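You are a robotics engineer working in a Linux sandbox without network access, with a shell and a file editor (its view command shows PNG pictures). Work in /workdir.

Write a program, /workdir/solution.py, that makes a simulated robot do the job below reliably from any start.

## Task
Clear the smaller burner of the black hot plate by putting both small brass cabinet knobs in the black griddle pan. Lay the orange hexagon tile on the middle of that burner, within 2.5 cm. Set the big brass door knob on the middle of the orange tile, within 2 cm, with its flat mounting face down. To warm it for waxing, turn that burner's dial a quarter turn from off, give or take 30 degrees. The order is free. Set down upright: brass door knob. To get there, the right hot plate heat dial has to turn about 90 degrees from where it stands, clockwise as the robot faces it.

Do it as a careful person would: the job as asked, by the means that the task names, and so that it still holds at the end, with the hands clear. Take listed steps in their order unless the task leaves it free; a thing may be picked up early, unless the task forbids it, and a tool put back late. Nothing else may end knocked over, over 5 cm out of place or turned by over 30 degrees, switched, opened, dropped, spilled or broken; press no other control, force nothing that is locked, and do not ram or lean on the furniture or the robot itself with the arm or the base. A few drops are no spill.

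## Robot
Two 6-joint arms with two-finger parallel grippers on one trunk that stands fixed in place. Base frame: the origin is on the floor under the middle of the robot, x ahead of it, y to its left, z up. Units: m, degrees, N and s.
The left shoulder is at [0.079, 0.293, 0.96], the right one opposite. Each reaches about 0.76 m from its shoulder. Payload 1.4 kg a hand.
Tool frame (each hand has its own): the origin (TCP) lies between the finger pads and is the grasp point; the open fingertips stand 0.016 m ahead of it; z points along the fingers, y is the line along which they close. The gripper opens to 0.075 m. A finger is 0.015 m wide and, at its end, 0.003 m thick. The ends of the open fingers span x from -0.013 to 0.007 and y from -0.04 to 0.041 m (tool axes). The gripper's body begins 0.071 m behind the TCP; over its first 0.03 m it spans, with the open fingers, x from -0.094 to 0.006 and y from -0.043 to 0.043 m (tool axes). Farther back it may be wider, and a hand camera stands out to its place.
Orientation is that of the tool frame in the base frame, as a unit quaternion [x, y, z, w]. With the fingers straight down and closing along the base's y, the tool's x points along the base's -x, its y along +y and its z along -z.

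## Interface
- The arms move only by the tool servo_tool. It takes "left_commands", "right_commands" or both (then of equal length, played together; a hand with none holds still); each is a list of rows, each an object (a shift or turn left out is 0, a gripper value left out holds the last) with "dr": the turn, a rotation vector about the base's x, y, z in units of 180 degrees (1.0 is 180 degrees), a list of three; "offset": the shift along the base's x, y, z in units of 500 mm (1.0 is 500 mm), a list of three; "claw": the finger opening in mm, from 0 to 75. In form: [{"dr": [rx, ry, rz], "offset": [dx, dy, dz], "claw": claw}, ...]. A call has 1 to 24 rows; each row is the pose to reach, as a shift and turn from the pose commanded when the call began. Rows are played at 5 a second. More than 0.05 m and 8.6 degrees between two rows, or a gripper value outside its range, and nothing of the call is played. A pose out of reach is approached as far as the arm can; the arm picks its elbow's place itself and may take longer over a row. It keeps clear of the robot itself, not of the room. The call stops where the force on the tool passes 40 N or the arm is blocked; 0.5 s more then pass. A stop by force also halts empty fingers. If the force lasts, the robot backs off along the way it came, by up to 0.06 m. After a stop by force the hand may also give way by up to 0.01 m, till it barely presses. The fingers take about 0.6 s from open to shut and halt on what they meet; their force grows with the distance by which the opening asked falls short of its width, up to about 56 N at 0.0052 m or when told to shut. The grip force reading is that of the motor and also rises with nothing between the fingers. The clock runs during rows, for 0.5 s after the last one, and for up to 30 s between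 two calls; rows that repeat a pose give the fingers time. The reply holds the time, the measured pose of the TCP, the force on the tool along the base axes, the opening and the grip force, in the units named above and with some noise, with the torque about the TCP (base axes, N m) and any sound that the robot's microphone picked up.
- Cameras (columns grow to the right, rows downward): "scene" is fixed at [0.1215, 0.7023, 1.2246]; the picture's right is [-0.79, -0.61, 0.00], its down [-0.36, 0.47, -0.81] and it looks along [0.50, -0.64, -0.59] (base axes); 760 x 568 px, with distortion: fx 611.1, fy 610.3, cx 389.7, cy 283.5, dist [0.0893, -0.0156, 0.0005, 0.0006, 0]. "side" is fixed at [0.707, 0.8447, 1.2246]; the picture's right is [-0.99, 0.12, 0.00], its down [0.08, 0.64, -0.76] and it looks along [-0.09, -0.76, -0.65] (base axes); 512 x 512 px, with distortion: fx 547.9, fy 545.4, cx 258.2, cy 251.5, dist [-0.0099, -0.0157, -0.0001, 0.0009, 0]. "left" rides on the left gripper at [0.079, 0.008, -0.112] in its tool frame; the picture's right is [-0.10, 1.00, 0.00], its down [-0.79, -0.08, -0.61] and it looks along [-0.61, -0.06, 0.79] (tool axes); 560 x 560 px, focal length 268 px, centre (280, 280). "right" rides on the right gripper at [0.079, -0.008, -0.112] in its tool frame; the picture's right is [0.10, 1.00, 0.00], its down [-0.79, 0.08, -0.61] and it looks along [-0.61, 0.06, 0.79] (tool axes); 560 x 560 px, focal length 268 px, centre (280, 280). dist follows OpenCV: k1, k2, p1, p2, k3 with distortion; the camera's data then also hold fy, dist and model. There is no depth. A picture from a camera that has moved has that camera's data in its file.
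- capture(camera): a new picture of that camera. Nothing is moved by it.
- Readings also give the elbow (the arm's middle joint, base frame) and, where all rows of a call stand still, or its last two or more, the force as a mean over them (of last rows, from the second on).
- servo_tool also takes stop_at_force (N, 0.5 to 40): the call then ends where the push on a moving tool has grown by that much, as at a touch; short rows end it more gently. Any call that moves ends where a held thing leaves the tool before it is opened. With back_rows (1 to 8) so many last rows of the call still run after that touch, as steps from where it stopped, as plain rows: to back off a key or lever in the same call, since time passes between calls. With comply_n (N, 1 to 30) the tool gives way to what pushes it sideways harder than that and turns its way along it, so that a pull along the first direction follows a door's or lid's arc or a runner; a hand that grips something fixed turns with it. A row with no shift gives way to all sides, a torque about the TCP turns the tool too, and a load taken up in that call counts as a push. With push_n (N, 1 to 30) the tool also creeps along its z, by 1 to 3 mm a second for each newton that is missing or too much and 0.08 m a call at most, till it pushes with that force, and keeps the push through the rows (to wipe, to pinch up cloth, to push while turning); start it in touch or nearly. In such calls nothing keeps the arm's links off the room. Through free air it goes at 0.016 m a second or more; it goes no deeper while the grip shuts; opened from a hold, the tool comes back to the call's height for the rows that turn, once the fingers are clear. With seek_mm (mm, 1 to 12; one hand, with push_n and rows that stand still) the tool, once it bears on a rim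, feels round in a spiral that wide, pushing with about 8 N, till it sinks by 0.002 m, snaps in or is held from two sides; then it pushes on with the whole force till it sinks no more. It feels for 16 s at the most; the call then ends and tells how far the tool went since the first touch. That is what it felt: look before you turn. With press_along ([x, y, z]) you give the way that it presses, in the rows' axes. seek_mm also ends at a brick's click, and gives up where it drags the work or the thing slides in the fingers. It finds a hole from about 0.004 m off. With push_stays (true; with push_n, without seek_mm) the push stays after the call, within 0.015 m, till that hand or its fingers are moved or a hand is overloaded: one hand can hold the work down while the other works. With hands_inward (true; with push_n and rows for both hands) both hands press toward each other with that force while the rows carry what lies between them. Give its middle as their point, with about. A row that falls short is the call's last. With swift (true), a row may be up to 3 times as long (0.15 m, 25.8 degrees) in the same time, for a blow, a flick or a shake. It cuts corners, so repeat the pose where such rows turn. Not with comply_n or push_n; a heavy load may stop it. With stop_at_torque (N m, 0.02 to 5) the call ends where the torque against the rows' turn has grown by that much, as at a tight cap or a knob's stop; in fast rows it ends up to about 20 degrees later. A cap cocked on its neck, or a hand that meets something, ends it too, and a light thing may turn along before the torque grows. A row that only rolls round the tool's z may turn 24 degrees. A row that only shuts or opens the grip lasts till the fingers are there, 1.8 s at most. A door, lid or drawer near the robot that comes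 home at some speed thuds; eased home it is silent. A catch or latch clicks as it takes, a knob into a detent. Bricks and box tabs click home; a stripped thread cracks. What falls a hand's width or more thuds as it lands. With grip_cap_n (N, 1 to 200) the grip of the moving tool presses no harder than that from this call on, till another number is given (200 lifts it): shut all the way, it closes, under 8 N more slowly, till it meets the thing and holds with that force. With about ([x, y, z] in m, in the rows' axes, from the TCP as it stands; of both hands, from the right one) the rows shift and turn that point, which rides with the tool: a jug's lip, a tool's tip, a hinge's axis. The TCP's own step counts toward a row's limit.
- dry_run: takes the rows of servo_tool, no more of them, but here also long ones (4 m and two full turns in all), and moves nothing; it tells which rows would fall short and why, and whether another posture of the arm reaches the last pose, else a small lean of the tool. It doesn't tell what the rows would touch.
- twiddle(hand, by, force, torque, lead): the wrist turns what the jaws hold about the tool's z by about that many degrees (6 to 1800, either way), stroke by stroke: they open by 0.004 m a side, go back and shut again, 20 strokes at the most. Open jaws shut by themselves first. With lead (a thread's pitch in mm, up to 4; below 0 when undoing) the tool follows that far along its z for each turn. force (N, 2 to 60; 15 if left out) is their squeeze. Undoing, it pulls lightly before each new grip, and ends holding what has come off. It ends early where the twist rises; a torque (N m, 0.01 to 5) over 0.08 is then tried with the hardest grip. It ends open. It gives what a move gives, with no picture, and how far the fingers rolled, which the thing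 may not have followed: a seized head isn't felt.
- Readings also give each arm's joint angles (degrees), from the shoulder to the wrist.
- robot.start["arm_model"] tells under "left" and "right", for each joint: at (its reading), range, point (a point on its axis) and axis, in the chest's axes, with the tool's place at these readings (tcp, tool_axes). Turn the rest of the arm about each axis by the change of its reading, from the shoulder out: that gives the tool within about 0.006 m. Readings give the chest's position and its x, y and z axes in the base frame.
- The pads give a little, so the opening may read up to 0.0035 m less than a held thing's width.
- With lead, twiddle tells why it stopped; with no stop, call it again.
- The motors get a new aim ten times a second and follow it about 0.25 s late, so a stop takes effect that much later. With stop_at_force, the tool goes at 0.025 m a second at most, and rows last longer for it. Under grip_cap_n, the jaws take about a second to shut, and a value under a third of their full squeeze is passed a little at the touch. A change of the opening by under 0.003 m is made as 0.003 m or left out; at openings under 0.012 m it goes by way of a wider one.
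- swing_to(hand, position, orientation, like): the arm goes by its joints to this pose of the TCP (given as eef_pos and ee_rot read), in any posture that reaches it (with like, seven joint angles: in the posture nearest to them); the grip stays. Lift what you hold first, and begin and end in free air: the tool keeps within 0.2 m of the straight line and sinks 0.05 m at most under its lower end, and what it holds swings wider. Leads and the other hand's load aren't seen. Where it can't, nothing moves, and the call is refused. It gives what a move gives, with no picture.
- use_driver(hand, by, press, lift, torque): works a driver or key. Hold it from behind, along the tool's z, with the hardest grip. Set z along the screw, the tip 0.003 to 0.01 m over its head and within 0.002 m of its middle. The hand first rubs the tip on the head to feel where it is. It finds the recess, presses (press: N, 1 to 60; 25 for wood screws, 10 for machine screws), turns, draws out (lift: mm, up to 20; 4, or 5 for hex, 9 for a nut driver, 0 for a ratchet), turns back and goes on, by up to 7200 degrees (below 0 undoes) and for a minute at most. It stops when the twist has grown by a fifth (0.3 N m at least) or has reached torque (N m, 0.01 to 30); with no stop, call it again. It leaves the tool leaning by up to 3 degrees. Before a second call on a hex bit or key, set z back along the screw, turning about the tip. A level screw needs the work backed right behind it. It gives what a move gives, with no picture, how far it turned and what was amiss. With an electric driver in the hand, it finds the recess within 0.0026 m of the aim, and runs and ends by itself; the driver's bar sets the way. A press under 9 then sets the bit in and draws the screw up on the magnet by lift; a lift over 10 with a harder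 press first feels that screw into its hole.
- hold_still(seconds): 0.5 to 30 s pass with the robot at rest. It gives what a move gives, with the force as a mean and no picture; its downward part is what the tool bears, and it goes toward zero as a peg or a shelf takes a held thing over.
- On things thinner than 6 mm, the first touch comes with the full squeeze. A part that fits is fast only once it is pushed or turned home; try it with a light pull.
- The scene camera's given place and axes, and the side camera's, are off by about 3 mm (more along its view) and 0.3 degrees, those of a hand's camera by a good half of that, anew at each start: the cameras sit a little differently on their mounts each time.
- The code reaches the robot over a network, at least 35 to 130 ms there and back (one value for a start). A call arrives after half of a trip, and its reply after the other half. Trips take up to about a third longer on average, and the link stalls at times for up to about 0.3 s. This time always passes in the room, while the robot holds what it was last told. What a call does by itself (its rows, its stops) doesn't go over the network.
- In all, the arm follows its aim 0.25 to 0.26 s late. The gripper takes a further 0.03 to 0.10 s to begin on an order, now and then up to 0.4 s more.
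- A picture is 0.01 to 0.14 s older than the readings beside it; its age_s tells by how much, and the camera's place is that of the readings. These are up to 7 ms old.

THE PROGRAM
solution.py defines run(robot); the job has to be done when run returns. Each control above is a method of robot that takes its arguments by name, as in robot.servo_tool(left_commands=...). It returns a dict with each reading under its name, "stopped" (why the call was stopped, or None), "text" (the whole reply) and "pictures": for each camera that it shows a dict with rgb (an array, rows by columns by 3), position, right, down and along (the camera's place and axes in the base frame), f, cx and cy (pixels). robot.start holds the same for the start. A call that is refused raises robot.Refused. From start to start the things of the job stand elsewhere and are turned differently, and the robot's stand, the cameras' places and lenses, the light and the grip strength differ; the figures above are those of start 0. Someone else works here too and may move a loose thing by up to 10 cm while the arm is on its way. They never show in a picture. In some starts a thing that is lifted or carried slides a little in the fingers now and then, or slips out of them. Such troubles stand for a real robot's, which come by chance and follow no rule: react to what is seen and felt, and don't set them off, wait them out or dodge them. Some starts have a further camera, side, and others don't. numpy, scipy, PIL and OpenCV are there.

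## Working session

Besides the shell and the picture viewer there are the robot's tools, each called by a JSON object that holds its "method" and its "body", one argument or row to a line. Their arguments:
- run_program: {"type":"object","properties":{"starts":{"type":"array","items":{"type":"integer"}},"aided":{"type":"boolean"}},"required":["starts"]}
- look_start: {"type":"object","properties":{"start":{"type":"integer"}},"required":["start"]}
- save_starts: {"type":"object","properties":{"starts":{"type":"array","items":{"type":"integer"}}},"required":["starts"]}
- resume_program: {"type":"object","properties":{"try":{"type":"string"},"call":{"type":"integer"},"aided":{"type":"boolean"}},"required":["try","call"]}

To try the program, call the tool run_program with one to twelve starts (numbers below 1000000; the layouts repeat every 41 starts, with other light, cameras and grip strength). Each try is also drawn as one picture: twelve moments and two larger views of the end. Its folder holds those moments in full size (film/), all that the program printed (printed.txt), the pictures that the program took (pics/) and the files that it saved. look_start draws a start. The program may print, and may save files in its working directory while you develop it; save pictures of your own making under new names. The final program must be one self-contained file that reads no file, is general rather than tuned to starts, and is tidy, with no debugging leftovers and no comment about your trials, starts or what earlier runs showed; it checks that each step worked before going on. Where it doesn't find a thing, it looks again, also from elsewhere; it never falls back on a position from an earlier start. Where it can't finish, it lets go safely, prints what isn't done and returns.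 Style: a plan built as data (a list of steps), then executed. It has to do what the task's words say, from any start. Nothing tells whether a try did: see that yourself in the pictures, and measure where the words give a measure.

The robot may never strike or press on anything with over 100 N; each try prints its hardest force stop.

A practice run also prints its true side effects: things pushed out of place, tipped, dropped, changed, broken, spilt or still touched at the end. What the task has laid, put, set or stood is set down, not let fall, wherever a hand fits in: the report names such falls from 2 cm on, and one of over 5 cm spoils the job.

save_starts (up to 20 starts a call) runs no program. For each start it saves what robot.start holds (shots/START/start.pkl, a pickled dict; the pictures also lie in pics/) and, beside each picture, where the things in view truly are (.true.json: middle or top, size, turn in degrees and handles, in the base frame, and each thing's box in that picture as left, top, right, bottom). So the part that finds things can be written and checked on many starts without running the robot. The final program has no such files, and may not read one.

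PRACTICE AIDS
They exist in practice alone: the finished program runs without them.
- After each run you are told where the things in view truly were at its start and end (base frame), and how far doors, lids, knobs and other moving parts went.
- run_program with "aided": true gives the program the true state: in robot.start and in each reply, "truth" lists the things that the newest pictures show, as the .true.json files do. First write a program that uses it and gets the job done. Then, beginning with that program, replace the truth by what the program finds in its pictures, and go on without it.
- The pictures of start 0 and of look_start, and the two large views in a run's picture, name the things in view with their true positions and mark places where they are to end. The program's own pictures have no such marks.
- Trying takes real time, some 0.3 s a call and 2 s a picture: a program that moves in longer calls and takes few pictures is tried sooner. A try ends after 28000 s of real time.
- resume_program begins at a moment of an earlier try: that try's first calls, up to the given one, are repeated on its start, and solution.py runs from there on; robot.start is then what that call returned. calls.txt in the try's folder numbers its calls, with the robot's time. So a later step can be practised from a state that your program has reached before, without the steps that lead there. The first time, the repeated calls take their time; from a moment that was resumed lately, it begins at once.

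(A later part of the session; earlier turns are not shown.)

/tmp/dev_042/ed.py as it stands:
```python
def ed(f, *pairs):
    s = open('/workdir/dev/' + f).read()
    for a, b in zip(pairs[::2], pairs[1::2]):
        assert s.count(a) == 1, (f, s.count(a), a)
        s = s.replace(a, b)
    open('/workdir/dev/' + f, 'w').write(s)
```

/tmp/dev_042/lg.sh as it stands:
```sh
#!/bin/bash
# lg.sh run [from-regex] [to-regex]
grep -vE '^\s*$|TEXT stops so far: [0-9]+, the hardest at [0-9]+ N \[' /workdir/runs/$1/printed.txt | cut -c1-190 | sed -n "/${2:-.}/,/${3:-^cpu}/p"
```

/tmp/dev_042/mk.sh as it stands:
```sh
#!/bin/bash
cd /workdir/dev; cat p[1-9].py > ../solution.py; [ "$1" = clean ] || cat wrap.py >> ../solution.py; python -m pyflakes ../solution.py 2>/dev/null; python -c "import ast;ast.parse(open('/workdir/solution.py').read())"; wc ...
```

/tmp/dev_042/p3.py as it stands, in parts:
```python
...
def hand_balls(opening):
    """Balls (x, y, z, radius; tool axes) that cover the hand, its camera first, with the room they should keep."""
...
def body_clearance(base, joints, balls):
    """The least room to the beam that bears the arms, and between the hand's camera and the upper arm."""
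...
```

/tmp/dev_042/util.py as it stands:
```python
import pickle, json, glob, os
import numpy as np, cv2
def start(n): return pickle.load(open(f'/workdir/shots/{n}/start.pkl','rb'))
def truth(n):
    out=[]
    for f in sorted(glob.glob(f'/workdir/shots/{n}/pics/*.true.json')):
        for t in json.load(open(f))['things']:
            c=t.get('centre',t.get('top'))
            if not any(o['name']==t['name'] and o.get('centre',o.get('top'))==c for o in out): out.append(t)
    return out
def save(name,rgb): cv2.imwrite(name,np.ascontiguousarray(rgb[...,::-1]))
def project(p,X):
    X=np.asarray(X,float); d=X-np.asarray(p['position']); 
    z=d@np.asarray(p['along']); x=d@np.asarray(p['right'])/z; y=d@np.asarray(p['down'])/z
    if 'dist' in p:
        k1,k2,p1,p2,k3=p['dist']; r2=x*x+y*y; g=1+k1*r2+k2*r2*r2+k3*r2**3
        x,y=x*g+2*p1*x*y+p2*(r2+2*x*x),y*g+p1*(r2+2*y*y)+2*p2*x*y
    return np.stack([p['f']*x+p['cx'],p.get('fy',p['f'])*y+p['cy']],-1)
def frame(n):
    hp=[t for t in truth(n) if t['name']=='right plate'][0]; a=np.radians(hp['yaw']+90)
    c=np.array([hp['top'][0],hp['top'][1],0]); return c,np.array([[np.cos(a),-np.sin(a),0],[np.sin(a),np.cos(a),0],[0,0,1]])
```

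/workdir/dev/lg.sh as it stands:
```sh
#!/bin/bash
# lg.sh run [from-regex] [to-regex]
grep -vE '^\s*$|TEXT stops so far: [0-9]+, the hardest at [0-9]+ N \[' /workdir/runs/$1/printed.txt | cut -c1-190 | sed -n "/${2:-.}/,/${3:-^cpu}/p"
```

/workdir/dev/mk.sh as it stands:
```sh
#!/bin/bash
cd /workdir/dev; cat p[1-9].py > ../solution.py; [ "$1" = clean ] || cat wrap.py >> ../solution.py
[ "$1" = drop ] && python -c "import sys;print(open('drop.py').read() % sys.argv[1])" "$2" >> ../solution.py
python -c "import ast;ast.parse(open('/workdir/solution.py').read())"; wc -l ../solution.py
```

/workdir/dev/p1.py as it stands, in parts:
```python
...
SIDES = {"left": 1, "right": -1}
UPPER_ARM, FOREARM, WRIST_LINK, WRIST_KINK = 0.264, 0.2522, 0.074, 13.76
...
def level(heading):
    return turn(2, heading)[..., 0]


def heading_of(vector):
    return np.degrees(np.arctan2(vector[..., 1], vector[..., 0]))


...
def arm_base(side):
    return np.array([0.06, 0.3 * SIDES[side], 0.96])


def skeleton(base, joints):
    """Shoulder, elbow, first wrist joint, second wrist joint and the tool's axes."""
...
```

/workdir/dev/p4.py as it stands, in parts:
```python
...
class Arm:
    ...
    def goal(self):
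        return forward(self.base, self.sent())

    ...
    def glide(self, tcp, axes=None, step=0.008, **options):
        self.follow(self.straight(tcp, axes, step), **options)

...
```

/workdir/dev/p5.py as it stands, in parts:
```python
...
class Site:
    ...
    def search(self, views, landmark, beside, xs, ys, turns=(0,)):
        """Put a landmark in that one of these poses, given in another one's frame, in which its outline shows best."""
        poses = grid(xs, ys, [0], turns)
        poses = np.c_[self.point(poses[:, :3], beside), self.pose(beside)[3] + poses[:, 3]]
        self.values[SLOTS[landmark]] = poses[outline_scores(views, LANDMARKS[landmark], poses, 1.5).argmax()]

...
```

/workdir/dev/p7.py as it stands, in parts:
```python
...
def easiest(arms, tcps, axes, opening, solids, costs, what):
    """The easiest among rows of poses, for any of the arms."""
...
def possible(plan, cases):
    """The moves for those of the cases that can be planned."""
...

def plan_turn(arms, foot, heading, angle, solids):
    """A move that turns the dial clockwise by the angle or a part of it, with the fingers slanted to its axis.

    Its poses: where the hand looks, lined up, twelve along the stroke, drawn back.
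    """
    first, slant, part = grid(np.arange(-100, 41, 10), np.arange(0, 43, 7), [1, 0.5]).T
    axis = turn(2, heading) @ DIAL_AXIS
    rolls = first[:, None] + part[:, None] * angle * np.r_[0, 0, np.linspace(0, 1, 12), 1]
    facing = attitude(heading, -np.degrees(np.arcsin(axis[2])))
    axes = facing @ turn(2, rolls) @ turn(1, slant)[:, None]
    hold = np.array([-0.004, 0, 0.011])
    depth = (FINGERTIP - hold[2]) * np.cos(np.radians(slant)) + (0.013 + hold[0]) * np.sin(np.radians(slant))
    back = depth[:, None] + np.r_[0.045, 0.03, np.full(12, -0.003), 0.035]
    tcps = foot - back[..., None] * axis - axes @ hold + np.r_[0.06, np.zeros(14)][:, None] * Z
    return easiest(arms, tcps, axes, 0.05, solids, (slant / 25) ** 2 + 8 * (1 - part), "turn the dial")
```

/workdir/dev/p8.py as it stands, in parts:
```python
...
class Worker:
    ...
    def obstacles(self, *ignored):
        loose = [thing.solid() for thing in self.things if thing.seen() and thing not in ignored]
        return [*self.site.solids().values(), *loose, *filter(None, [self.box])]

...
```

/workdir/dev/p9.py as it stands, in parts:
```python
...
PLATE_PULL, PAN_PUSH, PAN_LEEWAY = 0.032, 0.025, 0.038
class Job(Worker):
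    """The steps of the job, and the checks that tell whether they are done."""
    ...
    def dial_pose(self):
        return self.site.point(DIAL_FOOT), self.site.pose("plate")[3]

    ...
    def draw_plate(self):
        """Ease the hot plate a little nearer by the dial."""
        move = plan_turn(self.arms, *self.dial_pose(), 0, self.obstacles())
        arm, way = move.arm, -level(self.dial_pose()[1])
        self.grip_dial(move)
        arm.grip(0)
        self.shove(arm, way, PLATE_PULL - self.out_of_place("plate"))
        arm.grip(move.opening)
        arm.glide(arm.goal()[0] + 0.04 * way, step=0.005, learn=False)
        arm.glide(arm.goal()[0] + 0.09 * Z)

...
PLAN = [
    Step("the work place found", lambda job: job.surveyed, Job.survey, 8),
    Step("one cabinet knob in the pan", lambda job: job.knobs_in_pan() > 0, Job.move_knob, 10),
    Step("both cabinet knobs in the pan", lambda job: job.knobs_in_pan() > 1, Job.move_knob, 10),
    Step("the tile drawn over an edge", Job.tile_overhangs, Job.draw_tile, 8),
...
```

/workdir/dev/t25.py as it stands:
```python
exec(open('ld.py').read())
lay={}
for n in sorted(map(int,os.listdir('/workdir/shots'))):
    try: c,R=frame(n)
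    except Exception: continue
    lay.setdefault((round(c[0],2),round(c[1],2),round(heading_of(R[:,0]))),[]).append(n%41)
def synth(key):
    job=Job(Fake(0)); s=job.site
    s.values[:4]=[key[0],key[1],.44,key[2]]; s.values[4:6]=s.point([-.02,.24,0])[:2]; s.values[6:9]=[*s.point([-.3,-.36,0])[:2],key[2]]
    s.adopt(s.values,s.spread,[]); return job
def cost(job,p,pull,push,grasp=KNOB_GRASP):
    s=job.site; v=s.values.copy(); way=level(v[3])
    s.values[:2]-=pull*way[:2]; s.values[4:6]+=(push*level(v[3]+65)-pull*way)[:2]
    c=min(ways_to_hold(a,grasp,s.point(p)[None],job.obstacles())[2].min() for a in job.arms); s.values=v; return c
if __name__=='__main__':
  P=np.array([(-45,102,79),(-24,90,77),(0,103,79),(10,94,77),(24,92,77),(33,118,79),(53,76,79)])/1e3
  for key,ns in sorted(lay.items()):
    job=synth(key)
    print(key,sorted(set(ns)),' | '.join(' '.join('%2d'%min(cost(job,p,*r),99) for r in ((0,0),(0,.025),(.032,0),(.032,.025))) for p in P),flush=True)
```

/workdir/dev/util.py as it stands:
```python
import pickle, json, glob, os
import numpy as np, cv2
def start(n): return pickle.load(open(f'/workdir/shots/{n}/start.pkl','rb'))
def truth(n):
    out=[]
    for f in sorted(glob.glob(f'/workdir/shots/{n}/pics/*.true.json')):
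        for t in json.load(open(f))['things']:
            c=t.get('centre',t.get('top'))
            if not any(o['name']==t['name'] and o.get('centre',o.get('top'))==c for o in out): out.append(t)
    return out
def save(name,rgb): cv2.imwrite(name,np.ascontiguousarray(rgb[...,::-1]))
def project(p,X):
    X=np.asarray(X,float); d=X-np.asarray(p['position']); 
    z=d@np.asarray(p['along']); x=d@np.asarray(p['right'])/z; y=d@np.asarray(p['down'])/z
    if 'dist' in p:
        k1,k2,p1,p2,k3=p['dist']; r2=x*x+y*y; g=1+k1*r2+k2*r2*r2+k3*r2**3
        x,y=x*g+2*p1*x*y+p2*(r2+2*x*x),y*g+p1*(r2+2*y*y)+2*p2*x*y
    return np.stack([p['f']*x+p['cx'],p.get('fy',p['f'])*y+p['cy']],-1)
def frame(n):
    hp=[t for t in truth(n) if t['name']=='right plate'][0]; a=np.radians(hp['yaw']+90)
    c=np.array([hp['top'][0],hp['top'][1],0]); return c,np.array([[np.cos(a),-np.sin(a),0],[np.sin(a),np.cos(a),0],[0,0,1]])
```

```bash
cd /workdir/dev; ./lg.sh 065_start211 'Next: both' | grep -vE 'settle|route|grip \[[2-5]' | cut -c1-170 | head -150
```

```text
Next: both cabinet knobs in the pan
   [44] travel left c1.1 h-30 p90 i1 err [0.4 2.  1.1]
   [46] travel right c1.3 h23 p32 i0 err [-2.5 -1.9 -1.9]
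   [47] aim second cabinet knob e[0.2 0.4 0.4]  shift [-0.4  0.9  0.1] off [-0.1  0.1  0.3  2.5  1.2 -1.6]
   [49] aim second cabinet knob e[0.2 0.4 0.5]  shift [-0.4  0.9  0.5] off [-0.1  0.   0.3  2.5  1.2 -1.6]
   [60] grip [ 0. 18.] 0.0272 err [ 0.6 -0.7 -0.2] F [0.6, -0.1, 0.1]
   [61] took second cabinet knob [-0.5  0.  14.1] w 0.0272 err [-1.7 -1.1 -3.2]
   [62] DROP cabinet 4 14 [631.7 -15.4 580.5]
   [64] grip [0.] 0.0 err [2.  0.7 5.9] F [-3.6, -2.0, 1.1]
Trouble: practice drop
   [67] travel right c0.0 h41 p70 i452 err [-0.6 -2.  -1.1]
      [68] TRUE cabinet knob [0.652, 0.017, 0.519] 163.0 90
   [68] update 0.67 True [-0.   0.1  0.3  2.1  1.2 -1.6]
   [70] observe ri sc si tile e[ 1.2 -0.4  0.1] door e[1.8 0.1 0. ] firs e[ 0.5  1.5 -0. ] seco e[ 2.2 -2.2  0.5]LYING box [ 0.2 -2.4] 3
Next: both cabinet knobs in the pan
   [71] travel right c0.1 h-10 p90 i12 err [ 0.9 -0.7  2.4]
   [73] travel left c9.2 h-20 p55 i208 err [-3.4 -1.1 -1.7]
   [88] shoved pan [0.4 0.9 0. ] 31 F [-0.9, 0.8, 2.8]
   [92] travel left c1.1 h-20 p90 i4 err [0.1 0.9 3.5]
Next: the work place found
      [93] TRUE cabinet knob [0.635, 0.204, 0.532] -159.0 0
      [93] TRUE griddle pan [0.696, 0.131, 0.537] -33.0 0
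   [96] survey True [643.2 -87.3 439.7] 0.0 pan [ -7.  257.9] corner [-239.5 -415.6] [ 0.1 -0.  -0.  -1.  -0.6 -1.2] [-0.   0.   0.   1.   0.8 -1.4]
   [97] travel left c1.1 h-20 p90 i4 err [-0.2  0.6  1.5]
   [98] travel right c0.0 h-20 p70 i172 err [-1.4 -0.2  0.9]
   [100] travel right c0.1 h-10 p90 i12 err [0.4 0.1 1.5]
   [101] travel left c0.0 h-60 p70 i172 err [-4.1  0.6 -4.1]
   [102] survey True [641.8 -86.8 440.7] 0.0 pan [ -7.2 258.4] corner [-239.4 -416.4] [ 0.   0.  -0.  -0.5 -0.9 -1.4] [-0.   0.   0.   1.7  1.1 -1.5]
   [102] observe ri le sc si tile e[ 1.1 -1.6 -0.2] door e[0.7 1.  0. ] firs e[ 1.6  1.4 -0. ] seco e[-0.   1.2  0.5]LYING box [ 0.1 -2.6] 3
   [105] observe le sc si tile e[ 1.1 -2.6 -0.3] door e[0.1 4.  0. ] firs e[ 1.6  0.9 -0. ] seco e[0.4 0.3 0.5]LYING box [-0.9 -3.6] 1
Next: both cabinet knobs in the pan
   [106] travel left c7.0 h-50 p65 i128 err [-2.1 -1.3 -1.1]
   [122] shoved pan [0.7 0.7 0. ] 23 F [6.5, -2.2, -5.1]
   [126] travel left c1.1 h-30 p90 i1 err [ 3.5 -0.7  2.7]
Next: the work place found
      [127] TRUE cabinet knob [0.644, 0.208, 0.532] -160.0 0
      [127] TRUE griddle pan [0.706, 0.137, 0.537] -34.0 0
   [130] survey True [643.  -87.5 439.4] 0.0 pan [  4.3 264.8] corner [-239.2 -415.4] [ 0.  -0.  -0.  -0.9 -0.5 -1.5] [ 0.   0.   0.   1.   0.8 -1.3]
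   [131] travel left c1.1 h-20 p90 i4 err [ 1.2 -0.4  1.3]
   [132] travel right c0.0 h10 p70 i312 err [-0.8  1.6 -1.3]
   [134] travel right c0.1 h-10 p90 i12 err [-0.7  0.2 -0.2]
   [135] travel left c0.0 h-31 p70 i312 err [-3.3 -0.7 -1. ]
   [136] survey True [641.6 -86.5 440.5] -0.0 pan [  3.5 265.2] corner [-239.4 -415.6] [ 0.   0.  -0.  -0.4 -0.6 -1.4] [-0.   0.   0.   1.7  1.2 -1.3]
   [136] observe ri le sc si tile e[ 0.9 -0.9  0.1] door e[1.5 0.7 0. ] firs e[ 0.3  1.1 -0. ] seco e[0.2 0.4 0.5]LYING box [-0.1 -1.9] 1
   [139] observe le sc si tile e[ 0.9 -1.4  0. ] door e[0.5 4.8 0. ] firs e[ 0.7  1.2 -0. ] seco e[-0.4  0.5  0.5]LYING box [-0.1 -3.4] 3
Next: both cabinet knobs in the pan
   [140] travel left c5.7 h-26 p32 i0 err [-2.4  1.2 -0.8]
   [141] aim second cabinet knob e[-0.4  0.3  0.4]LYING  shift [1.3 2.2 0.2] off [-0.1  0.   0.3  0.2 -0.5 -1.4]
   [143] update 0.28 False [-0.1  0.   0.3  0.4 -0.6 -1.5]
   [143] aim second cabinet knob e[-0.4  0.3  0.4]LYING  shift [ 1.5  2.6 -0.1] off [-0.1  0.   0.3  0.4 -0.6 -1.5]
      [150] TEXT stopped in row 4 (left hand): the held thing left the tool; the commanded pose is now the measured one [25.4, 114.1, 0.0, 27.2, -21.7, 89.1, -1.8] [0.644
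   [156] dragged second cabinet knob e[-20.2   9.9   0.4]LYING
      [157] TRUE cabinet knob [0.635, 0.025, 0.519] 153.0 90
   [159] observe le sc si tile e[ 1.8 -1.6 -0.1] door e[1.3 4.6 0. ] firs e[ 0.1  2.  -0. ] seco e[-0.3  1.4  0.5]LYING box [ 0.8 -4.6] 0
Next: both cabinet knobs in the pan
   [160] travel left c9.4 h4 p28 i0 err [ 0.4 -2.1  1.9]
   [161] update 0.24 False [-0.  -0.1  0.2  0.3 -0.6 -1.4]
   [161] aim second cabinet knob e[-0.2  1.4  0.6]LYING  shift [0.2 0.  0.5] off [-0.  -0.1  0.2  0.3 -0.6 -1.4]
   [163] aim second cabinet knob e[-0.2  1.4  0.6]LYING  shift [-0.1  0.5 -0.5] off [ 0.   0.   0.3  0.4 -0.6 -1.5]
   [179] dragged second cabinet knob e[-21.9   5.5   0.6]LYING
      [180] TRUE cabinet knob [0.628, 0.026, 0.519] -177.0 90
   [180] update 0.27 False [-0.  -0.   0.2  0.4 -0.6 -1.4]
   [182] observe le sc si tile e[ 0.8 -1.5 -0. ] door e[0.9 6.1 0. ] firs e[-0.3  3.  -0. ] seco e[-0.9  0.5  0.5]LYING box [-0.2 -4.5] 2
Next: both cabinet knobs in the pan
   [183] travel left c3.0 h4 p28 i0 err [ 3.2 -5.3  7.1]
   [184] update 0.19 False [-0.1 -0.1  0.2  0.4 -0.5 -1.5]
   [184] aim second cabinet knob e[-0.8  0.5  0.5]LYING  shift [0.3 1.5 0.9] off [-0.1 -0.1  0.2  0.4 -0.5 -1.5]
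   [186] aim second cabinet knob e[-0.8  0.5  0.5]LYING  shift [0.2 2.5 2.5] off [-0.  -0.1  0.2  0.3 -0.7 -1.3]
   [194] grip [ 0. 18.] 0.0245 err [-0.3  0.4 -0.9] F [3.4, -1.9, -0.4]
   [195] took second cabinet knob [-0.2 -0.  14. ] w 0.0245 err [-2.4  2.  -4.9]
   [196] DROP cabinet 3 12 [620.1  40.6 571.7]
   [198] grip [0.] 0.0 err [ 0.1 -0.6  2.1] F [-0.6, 0.4, -0.6]
Trouble: practice drop
   [201] travel left c0.0 h-1 p70 i452 err [0.7 0.5 0.5]
      [202] TRUE cabinet knob [0.631, 0.038, 0.519] -179.0 90
   [202] update 0.55 True [ 0.  -0.   0.4  0.1 -0.5 -1.4]
   [204] observe le sc si tile e[ 0.9 -1.  -0.1] door e[0.4 2.1 0. ] firs e[ 0.2  1.5 -0. ] seco e[0.6 1.1 0.5]LYING box [-0.1 -3. ] 2
Next: both cabinet knobs in the pan
   [205] travel left c1.2 h-30 p90 i1 err [-1.   2.3  0.1]
   [207] travel right c0.2 h-4 p18 i100 err [ 1.  -2.2 -3.8]
   [210] dial 0 [0.1 2.5 0.5] 0.0
   [216] grip [0.] 0.0323 err [-0.6 -0.2 -1.2] F [3.2, 2.0, -1.3]
   [217] grip [0.] 0.0322 err [-1.   0.1 -1.4] F [0.5, 0.5, 0.1]
   [228] shoved plate [-1.  0. -0.] 32 F [-0.7, -2.1, 4.7]
      [230] TEXT right hand out of reach, approached as far as the arm can: row 10 (row 10: the arm would meet the robot's body; short by 0.003 m and 0.0 degrees) [52.9, 
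Trouble: the right arm came too near the robot itself
   [231] grip [69.7] 0.0697 err [-0.3  0.3  1.6] F [1.1, -1.6, -2.2]
      [232] TEXT right hand out of reach, approached as far as the arm can: row 1 (row 1: the arm would meet the robot's body; short by 0.006 m and 1.0 degrees) [53.0, 11
Trouble while letting go: the right arm came too near the robot itself
   [234] travel right c0.1 h-10 p90 i12 err [-0.1  4.9  2.4]
Next: the work place found
      [235] TRUE cabinet knob [0.639, 0.214, 0.532] -165.0 0
      [235] TRUE cabinet knob [0.612, 0.046, 0.519] 177.0 90
      [235] TRUE griddle pan [0.695, 0.137, 0.537] -39.0 0
   [238] survey True [613.9 -81.2 439.8] -4.6 pan [  4.2 265.4] corner [-175.1 -437.9] [ 0.  -0.  -0.  -0.9 -0.6 -1.3] [-0.  -0.   0.   0.9  0.9 -1.5]
   [239] travel left c1.2 h-30 p90 i1 err [-2.2  2.5 -0.8]
   [240] travel right c0.0 h-17 p70 i172 err [ 1.9  1.9 -1.2]
      [241] TRUE hot plate [0.616, 0.047, 0.477] -95.0 0
   [242] travel right c0.1 h-10 p90 i12 err [0.8 4.  0.5]
   [243] travel left c0.0 h-61 p70 i172 err [-0.5 -1.3 -5.1]
   [244] survey True [613.2 -79.2 440.3] -4.7 pan [  3.9 265.5] corner [-175.1 -439.1] [-0.   0.  -0.  -0.3 -0.8 -1.2] [ 0.   0.   0.   1.8  1.1 -1.4]
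   [244] observe ri le sc si tile e[-0.1 -0.6  0.3] door e[0.1 1.3 0. ] firs e[ 2.3  1.8 -0. ] seco e[1.6 2.  0.5]LYING box [-2.  -1.8] 0
   [247] observe le sc si tile e[-0.6 -1.1  0.2] door e[-0.7  3.8  0. ] firs e[ 2.2  1.4 -0. ] seco e[1.6 2.  0.5]LYING box [-2.5 -2.3] 1
Next: both cabinet knobs in the pan
   [248] travel left c1.2 h-30 p90 i1 err [-0.8 -1.4  0.9]
   [250] travel right c7.2 h32 p36 i0 err [ 2.5 -1.6 -4.3]
   [251] aim second cabinet knob e[1.2 1.9 0.3]LYING  shift [-0.2 -0.1 -0.4] off [-0.1  0.1  0.4  2.6  1.4 -1.6]
   [253] aim second cabinet knob e[1.1 1.9 0.1]LYING  shift [-0.3  0.4  0. ] off [-0.1  0.1  0.4  2.5  1.4 -1.7]
Trouble: the right arm is not where it was sent
   [257] grip [69.7] 0.0697 err [-4.3 -1.9 -4.7] F [2.3, 1.7, -3.1]
   [260] travel right c0.0 h13 p70 i312 err [-5.4 -2.3 -3.9]
      [261] TRUE cabinet knob [0.643, 0.219, 0.532] -164.0 0
      [261] TRUE griddle pan [0.701, 0.143, 0.537] -38.0 0
   [261] update 0.53 True [-0.   0.1  0.2  2.   1.2 -1.8]
   [263] observe ri sc si tile e[0.2 0.1 0.3] door e[0.9 0.9 0. ] firs e[ 2.2  1.4 -0. ] seco e[-0.1  0.4  0.5]LYING box [-0.8  0. ] 1
Next: both cabinet knobs in the pan
   [264] travel right c5.5 h32 p32 i0 err [-3.1  2.  -1.1]
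   [265] aim second cabinet knob e[-0.2  0.4  0.5]LYING  shift [-1.2  1.7 -0.2] off [-0.1  0.2  0.4  2.5  1.3 -1.8]
   [267] aim second cabinet knob e[-0.2  0.3  0.4]LYING  shift [-1.1  1.7  0.1] off [-0.2  0.2  0.4  2.4  1.3 -1.8]
   [279] grip [16.   6.5] 0.0157 err [-1.1 -0.4 -1. ] F [-2.0, -1.4, 1.4]
Trouble: the fingers did not meet the second cabinet knob
   [283] travel right c0.0 h43 p70 i452 err [-0.3 -1.7 -4.2]
      [284] TRUE cabinet knob [0.623, 0.051, 0.519] -138.0 90
   [284] update 0.75 True [-0.1  0.1  0.2  2.   1.  -1.7]
   [286] observe ri sc si tile e[-0.8  0.6  0.2] door e[-0.5  0.3  0. ] firs e[ 2.3  0.9 -0. ] seco e[2.3 2.6 0.5]LYING box [-0.7 -1.4] 2
Next: both cabinet knobs in the pan
   [287] travel right c0.1 h-10 p90 i12 err [-5.3 -0.1 -3.2]
   [289] travel left c23.9 h-39 p52 i0 err [-2.9  0.2 -4.9]
   [290] aim second cabinet knob e[2.4 2.5 0.4]LYING  shift [-0.1  0.5 -0.5] off [-0.1  0.   0.3  0.1 -0.7 -1.4]
   [292] aim second cabinet knob e[2.4 2.6 0.3]LYING  shift [-0.5 -0.3 -0.3] off [-0.1  0.   0.3  0.1 -0.7 -1.4]
   [299] grip [16.   6.5] 0.0153 err [2.9 1.7 1.7] F [1.2, 0.0, 0.2]
Trouble: the fingers did not meet the second cabinet knob
   [303] travel left c0.0 h-61 p70 i172 err [ 1.  -1.4  0.8]
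   [304] update 0.58 True [-0.  -0.   0.4 -0.1 -1.  -1.6]
   [306] observe le sc si tile e[-0.7 -0.9 -0. ] door e[-1.3  4.3  0. ] firs e[ 2.4  0.4 -0. ] seco e[ 5.9 -3.6 -2. ] box [-1.6 -2. ] 3
   [307] travel left c1.2 h-30 p90 i1 err [-1.6  0.4  0.6]
   [309] observe sc si tile e[-0.7 -0.9 -0. ] door e[-1.2  3.8  0. ] firs e[ 1.8  1.4 -0. ] seco e[ 5.  -4.2 -2. ] box [-0.5 -2.9] 3
Not done: both cabinet knobs in the pan
cpu 236
```

```bash
cd /workdir/dev; ./lg.sh 065_start205 'Next: one' 'DROP' | grep -vE 'settle|route|grip \[[2-5]' | cut -c1-170 | head -60
```

```text
Next: one cabinet knob in the pan
   [14] travel left c0.1 h-27 p48 i0 err [-0.9  0.4 -0.9]
   [15] aim second cabinet knob e[-0.   0.7  0.6]  shift [-0.5 -0.4 -0.3] off [ 0.2 -0.   0.3 -2.2  0.8  3.5]
      [17] TRUE cabinet knob [0.656, -0.003, 0.527] 163.0 0
Trouble: the second cabinet knob is no longer where it was
   [18] grip [70.] 0.07 err [ 0.2 -0.2 -0.2] F [2.6, -0.7, -2.6]
   [21] travel left c0.0 h8 p70 i452 err [-0.8  0.1 -0.9]
   [22] update 0.58 True [ 0.1  0.   0.3 -2.4  1.1  3.4]
   [24] observe le sc si tile e[-0.1  0.4  0.6] door e[-0.2 -0.5  0. ] firs e[-0.1  0.3  0.5] seco e[0.2 0.7 0.5] box [1.9 0.4] 1
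Next: one cabinet knob in the pan
   [25] travel left c1.9 h-23 p32 i0 err [-0.5 -0.3  1.1]
   [26] aim first cabinet knob e[-0.2  0.2  0.5]  shift [0.8 0.8 0.8] off [ 0.1 -0.1  0.1 -2.   1.1  3.8]
   [28] aim first cabinet knob e[-0.3  0.2  0.5]  shift [ 0.3  0.9 -1. ] off [ 0.2 -0.   0.2 -1.9  1.   4.1]
   [34] grip [ 0. 18.] 0.0272 err [ 0.1 -0.7  0.9] F [-0.4, 0.3, -0.6]
   [35] took first cabinet knob [ 1.5  0.  14.6] w 0.0272 err [-2.  -0.2 -3.6]
   [36] travel left c0.0 h-1 p32 i0 err [ 1.  -0.2  0.8]
      [37] TRUE cabinet knob [0.621, 0.286, 0.561] -159.0 1
   [37] held [ 1.5  0.  14.6] -> [ 1.2  0.  14.6] turn [-0. -1. -0.] before e[ 2.4  1.6 -1.1] after e[ 2.5  1.6 -0.9] w 0.0272
      [44] TRUE cabinet knob [0.618, 0.289, 0.532] -159.0 0
   [46] observe le sc si tile e[0.  0.6 0.7] door e[0.4 1.2 0. ] firs e[ 0.7  0.7 -0. ] seco e[0.2 0.4 0.5] box [2.  0.6] 1
Next: both cabinet knobs in the pan
   [47] travel left c0.3 h-10 p23 i88 err [ 0.   0.6 -0.1]
   [50] dial -1 [ 0.2 -2.   1. ] 0.0
   [53] grip [0.] 0.0321 err [-1.4 -1.5 -1.2] F [0.6, -0.6, -0.3]
   [54] grip [0.] 0.032 err [-1.  -1.  -1.2] F [-0.4, -1.0, -0.2]
   [66] shoved plate [-1.  0. -0.] 32 F [0.0, -0.1, 3.9]
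   [71] travel left c0.1 h10 p90 i12 err [-0.   0.6  1.5]
Next: the work place found
      [72] TRUE cabinet knob [0.627, 0.005, 0.527] 159.0 0
      [72] TRUE cabinet knob [0.613, 0.298, 0.532] -164.0 0
      [72] TRUE griddle pan [0.674, 0.22, 0.537] -35.0 0
   [75] survey True [611.7  24.3 441.3] -5.0 pan [-20.1 239.5] corner [-172.7 -438.9] [ 0.1 -0.  -0.  -3.1  1.6  3.3] [-0.1 -0.1 -0.  -1.2  0.   2.9]
   [76] travel left c0.1 h10 p90 i12 err [-0.4 -0.3  0.6]
   [77] travel right c0.0 h-5 p70 i172 err [-0.9 -0.8 -1.1]
      [78] TRUE hot plate [0.617, 0.148, 0.477] -95.0 0
   [79] travel right c0.1 h-10 p90 i12 err [ 1.2 -0.8 -0.1]
   [80] travel left c0.0 h-51 p70 i172 err [-2.5 -0.6 -2.5]
   [81] survey True [611.3  21.7 441.5] -5.0 pan [-20.2 239.5] corner [-172.4 -438.2] [-0.1 -0.  -0.  -2.8  1.   2.9] [-0.   0.  -0.  -0.8  0.4  3.1]
   [81] observe ri le sc si tile e[0.1 0.7 0.9] door e[-0.2  2.1  0. ] firs e[ 0.8 -0.4 -0. ] seco e[0.7 0.8 0.5] box [1.1 0.8] 2
   [84] observe le sc si tile e[-0.3  0.6  0.9] door e[-0.5  1.   0. ] firs e[ 0.8 -0.5 -0. ] seco e[0.7 0.8 0.5] box [1.7 0.8] 2
Next: both cabinet knobs in the pan
   [85] travel left c0.1 h10 p90 i12 err [ 0.9 -1.   1.9]
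   [87] travel right c1.3 h28 p36 i0 err [-1.4 -1.6 -2.4]
   [88] aim second cabinet knob e[0.8 0.6 0.6]  shift [ 0.2 -0.4 -0.1] off [-0.1  0.   0.3 -0.1  0.4  3.3]
   [90] aim second cabinet knob e[0.8 0.7 0.7]  shift [0.1 0.  0.5] off [-0.1 -0.   0.3 -0.   0.4  3.2]
   [98] grip [ 0. 18.] 0.0289 err [2.9 1.  2.9] F [2.7, 1.0, 0.0]
   [99] took second cabinet knob [4.9 0.  7.8] w 0.0289 err [-3.3 -3.  -8.1]
   [100] DROP cabinet 5 19 [572.9  -1.8 559.9]
```

```bash
cd /workdir/dev; cat > e.py <<'E'
from ed import ed
ed('p7.py','def plan_turn(arms, foot, heading, angle, solids):','def plan_turn(arms, foot, heading, angle, solids, retreat=0.035):',
'np.full(12, -0.003), 0.035]','np.full(12, -0.003), retreat]')
ed('p9.py','''        move = plan_turn(self.arms, *self.dial_pose(), 0, self.obstacles())
''','''        move = plan_turn(self.arms, *self.dial_pose(), 0, self.obstacles(), retreat=PLATE_PULL + 0.055)
''','''        arm.glide(arm.goal()[0] + 0.04 * way, step=0.005, learn=False)
''','''        arm.glide(arm.goal()[0] + 0.035 * way + 0.008 * Z, step=0.005, learn=False)
''','Job.survey, 8)','Job.survey, 10)','> 0, Job.move_knob, 10)','> 0, Job.move_knob, 18)','> 1, Job.move_knob, 10)','> 1, Job.move_knob, 18)')
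E
python e.py; cat > t28.py <<'E'
__name__='x'; exec(open('t25.py').read())
for key,ns in sorted(lay.items()):
    job=synth(key); row=[]
    for r in (.035,.087):
        m=possible(plan_turn,[(job.arms,*job.dial_pose(),0,job.obstacles(),r)])
        row.append('%s c%.1f h%d p%d'%(m[0].arm.side,m[0].cost,heading_of(m[0].axes[2][:,2]),-np.degrees(np.arcsin(m[0].axes[2][2,2]))) if m else 'none')
    print([float(k) for k in key],row)
E
OMP_NUM_THREADS=1 python t28.py
```

```text
[0.46, -0.44, -45.0] ['right c0.1 h-51 p15', 'right c0.1 h-51 p15']
[0.51, 0.25, 45.0] ['left c0.7 h36 p31', 'left c0.7 h49 p32']
[0.53, -0.44, -45.0] ['right c0.3 h-58 p16', 'right c0.3 h-58 p16']
[0.54, -0.08, 0.0] ['right c1.3 h-16 p35', 'right c2.0 h15 p44']
[0.54, 0.12, 0.0] ['left c1.3 h-6 p39', 'left c2.0 h-8 p46']
[0.59, -0.14, 0.0] ['right c0.3 h-11 p20', 'right c0.7 h-11 p29']
[0.59, -0.04, 0.0] ['left c0.7 h-15 p27', 'right c0.8 h11 p29']
[0.59, 0.02, 0.0] ['left c0.4 h-7 p24', 'left c1.3 h-16 p35']
[0.59, 0.06, 0.0] ['left c0.7 h-8 p31', 'left c0.7 h-8 p31']
[0.59, 0.16, 0.0] ['left c0.6 h9 p22', 'left c0.7 h8 p31']
[0.64, -0.08, 0.0] ['right c0.3 h-9 p22', 'right c0.3 h-9 p22']
[0.64, -0.04, 0.0] ['right c0.4 h7 p24', 'right c0.4 h7 p24']
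[0.64, 0.02, 0.0] ['left c0.3 h-9 p22', 'left c0.4 h-7 p24']
[0.64, 0.12, 0.0] ['left c0.3 h9 p22', 'left c0.3 h9 p22']
[0.69, 0.06, 0.0] ['left c0.4 h-7 p24', 'left c0.4 h-7 p24']
```

```bash
cd /workdir/dev; grep -h 'would meet' ../runs/0[3-6]*/printed.txt | sed -E 's/.*\[([0-9]+)\] TEXT (left|right).*short by ([0-9.]+) m.*\) (\[.*)/\1 \2 \3 \4/' | tail -20; grep -l 'would meet' ../runs/0[3-6]*/printed.txt; cat > t29.py <<'E'
exec(open('ld.py').read())
import re
for f in sorted(glob.glob('/workdir/runs/0[4-6]*/printed.txt')):
  for l in open(f):
    m=re.search(r'\[(\d+)\] TEXT (left|right).*would meet.*\) (\[.*?\]) (\[.*?\])',l)
    if m:
        a=eval(m[3]); s=m[2]; mi=-SIDES[s]; q=np.array([mi*a[0],a[1],a[3]-WRIST_KINK,a[4],mi*(a[5]-90),mi*a[6]])
        sk=skeleton(arm_base(s),q); print(f[14:26],m[1],s,q,'elbow',sk[1]*1e3,'wrist',sk[2]*1e3,'knuckle',sk[3]*1e3,'clear %.0f'%(1e3*body_clearance(arm_base(s),q,hand_balls(.05))))
E
python t29.py
```

```text
80 left 0.005 [55.3, 101.1, 0.0, 96.2, -78.3, 111.4, 101.7] [0.3511, -0.0844, 0.5469]
82 left 0.006 [55.6, 101.1, 0.0, 97.2, -78.9, 111.5, 102.0] [0.3467, -0.0818, 0.5461]
230 right 0.003 [52.9, 113.4, 0.0, 79.6, -74.9, 141.5, -4.7] [0.4062, -0.0613, 0.4822]
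232 right 0.006 [53.0, 112.9, 0.0, 80.1, -74.8, 141.7, -4.3] [0.4062, -0.0608, 0.4841]
../runs/058_start229/printed.txt
../runs/065_start211/printed.txt
058_start229 80 left [ -55.3  101.1   82.4  -78.3  -21.4 -101.7] elbow [218.9  70.6 909.2] wrist [210.   83.4 657.5] knuckle [246.8  30.2 621.6] clear 15
058_start229 82 left [ -55.6  101.1   83.4  -78.9  -21.5 -102. ] elbow [217.7  69.7 909.2] wrist [206.4  86.2 657.8] knuckle [242.8  33.  621.4] clear 13
065_start211 230 right [ 52.9 113.4  65.8 -74.9  51.5  -4.7] elbow [218.2 -90.8 855.2] wrist [220.2 -88.1 603. ] knuckle [259.6 -36.1 568.1] clear 3
065_start211 232 right [ 53.  112.9  66.3 -74.8  51.7  -4.3] elbow [218.4 -89.8 857.3] wrist [220.4 -87.1 605.1] knuckle [259.7 -35.  570.1] clear 4
```

```bash
cd /workdir/dev; cat > e.py <<'E'
from ed import ed
ed('p7.py','solids, retreat=0.035):','solids, drift=0.0):',
'np.full(12, -0.003), retreat]','np.full(12, -0.003), 0.035]',
'twelve along the stroke, drawn back.','twelve along the stroke, drawn back and shifted by the drift.',
'''    return easiest(arms, tcps, axes, 0.05, solids, (slant''','''    tcps[:, -1] += drift
    return easiest(arms, tcps, axes, 0.05, solids, (slant''')
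ed('p9.py','''        """Ease the hot plate a little nearer by the dial."""
        move = plan_turn(self.arms, *self.dial_pose(), 0, self.obstacles(), retreat=PLATE_PULL + 0.055)
        arm, way = move.arm, -level(self.dial_pose()[1])
''','''        """Ease the hot plate a little nearer by the dial, which also swings toward the plate's middle."""
        foot, heading = self.dial_pose()
        move = plan_turn(self.arms, foot, heading, 0, self.obstacles(), drift=1.4 * PLATE_PULL * level(heading + 150))
        arm, way = move.arm, -level(heading)
''')
E
python e.py; sed -i 's/for r in (.035,.087)/for r in (0,1.4*PLATE_PULL*level(key[2]+150))/' t28.py; OMP_NUM_THREADS=1 python t28.py; ./mk.sh drop "{'cabinet': (2,.15,.4), 'after': 1, 'steps': (3,)}"
```

```text
[0.46, -0.44, -45.0] ['right c0.1 h-51 p15', 'right c0.1 h-51 p15']
[0.51, 0.25, 45.0] ['left c0.7 h36 p31', 'left c0.7 h44 p33']
[0.53, -0.44, -45.0] ['right c0.3 h-58 p16', 'right c0.3 h-58 p16']
[0.54, -0.08, 0.0] ['right c1.3 h-16 p35', 'right c2.0 h0 p47']
[0.54, 0.12, 0.0] ['left c1.3 h-6 p39', 'left c1.3 h0 p40']
[0.59, -0.14, 0.0] ['right c0.3 h-11 p20', 'right c0.7 h-11 p29']
[0.59, -0.04, 0.0] ['left c0.7 h-15 p27', 'right c0.7 h11 p29']
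[0.59, 0.02, 0.0] ['left c0.4 h-7 p24', 'left c0.7 h-8 p31']
[0.59, 0.06, 0.0] ['left c0.7 h-8 p31', 'left c0.7 h-4 p32']
[0.59, 0.16, 0.0] ['left c0.6 h9 p22', 'left c0.7 h11 p29']
[0.64, -0.08, 0.0] ['right c0.3 h-9 p22', 'right c0.4 h-7 p24']
[0.64, -0.04, 0.0] ['right c0.4 h7 p24', 'right c0.4 h7 p24']
[0.64, 0.02, 0.0] ['left c0.3 h-9 p22', 'left c0.4 h-7 p24']
[0.64, 0.12, 0.0] ['left c0.3 h9 p22', 'left c0.3 h9 p22']
[0.69, 0.06, 0.0] ['left c0.4 h-7 p24', 'left c0.4 h-7 p24']
2089 ../solution.py
```

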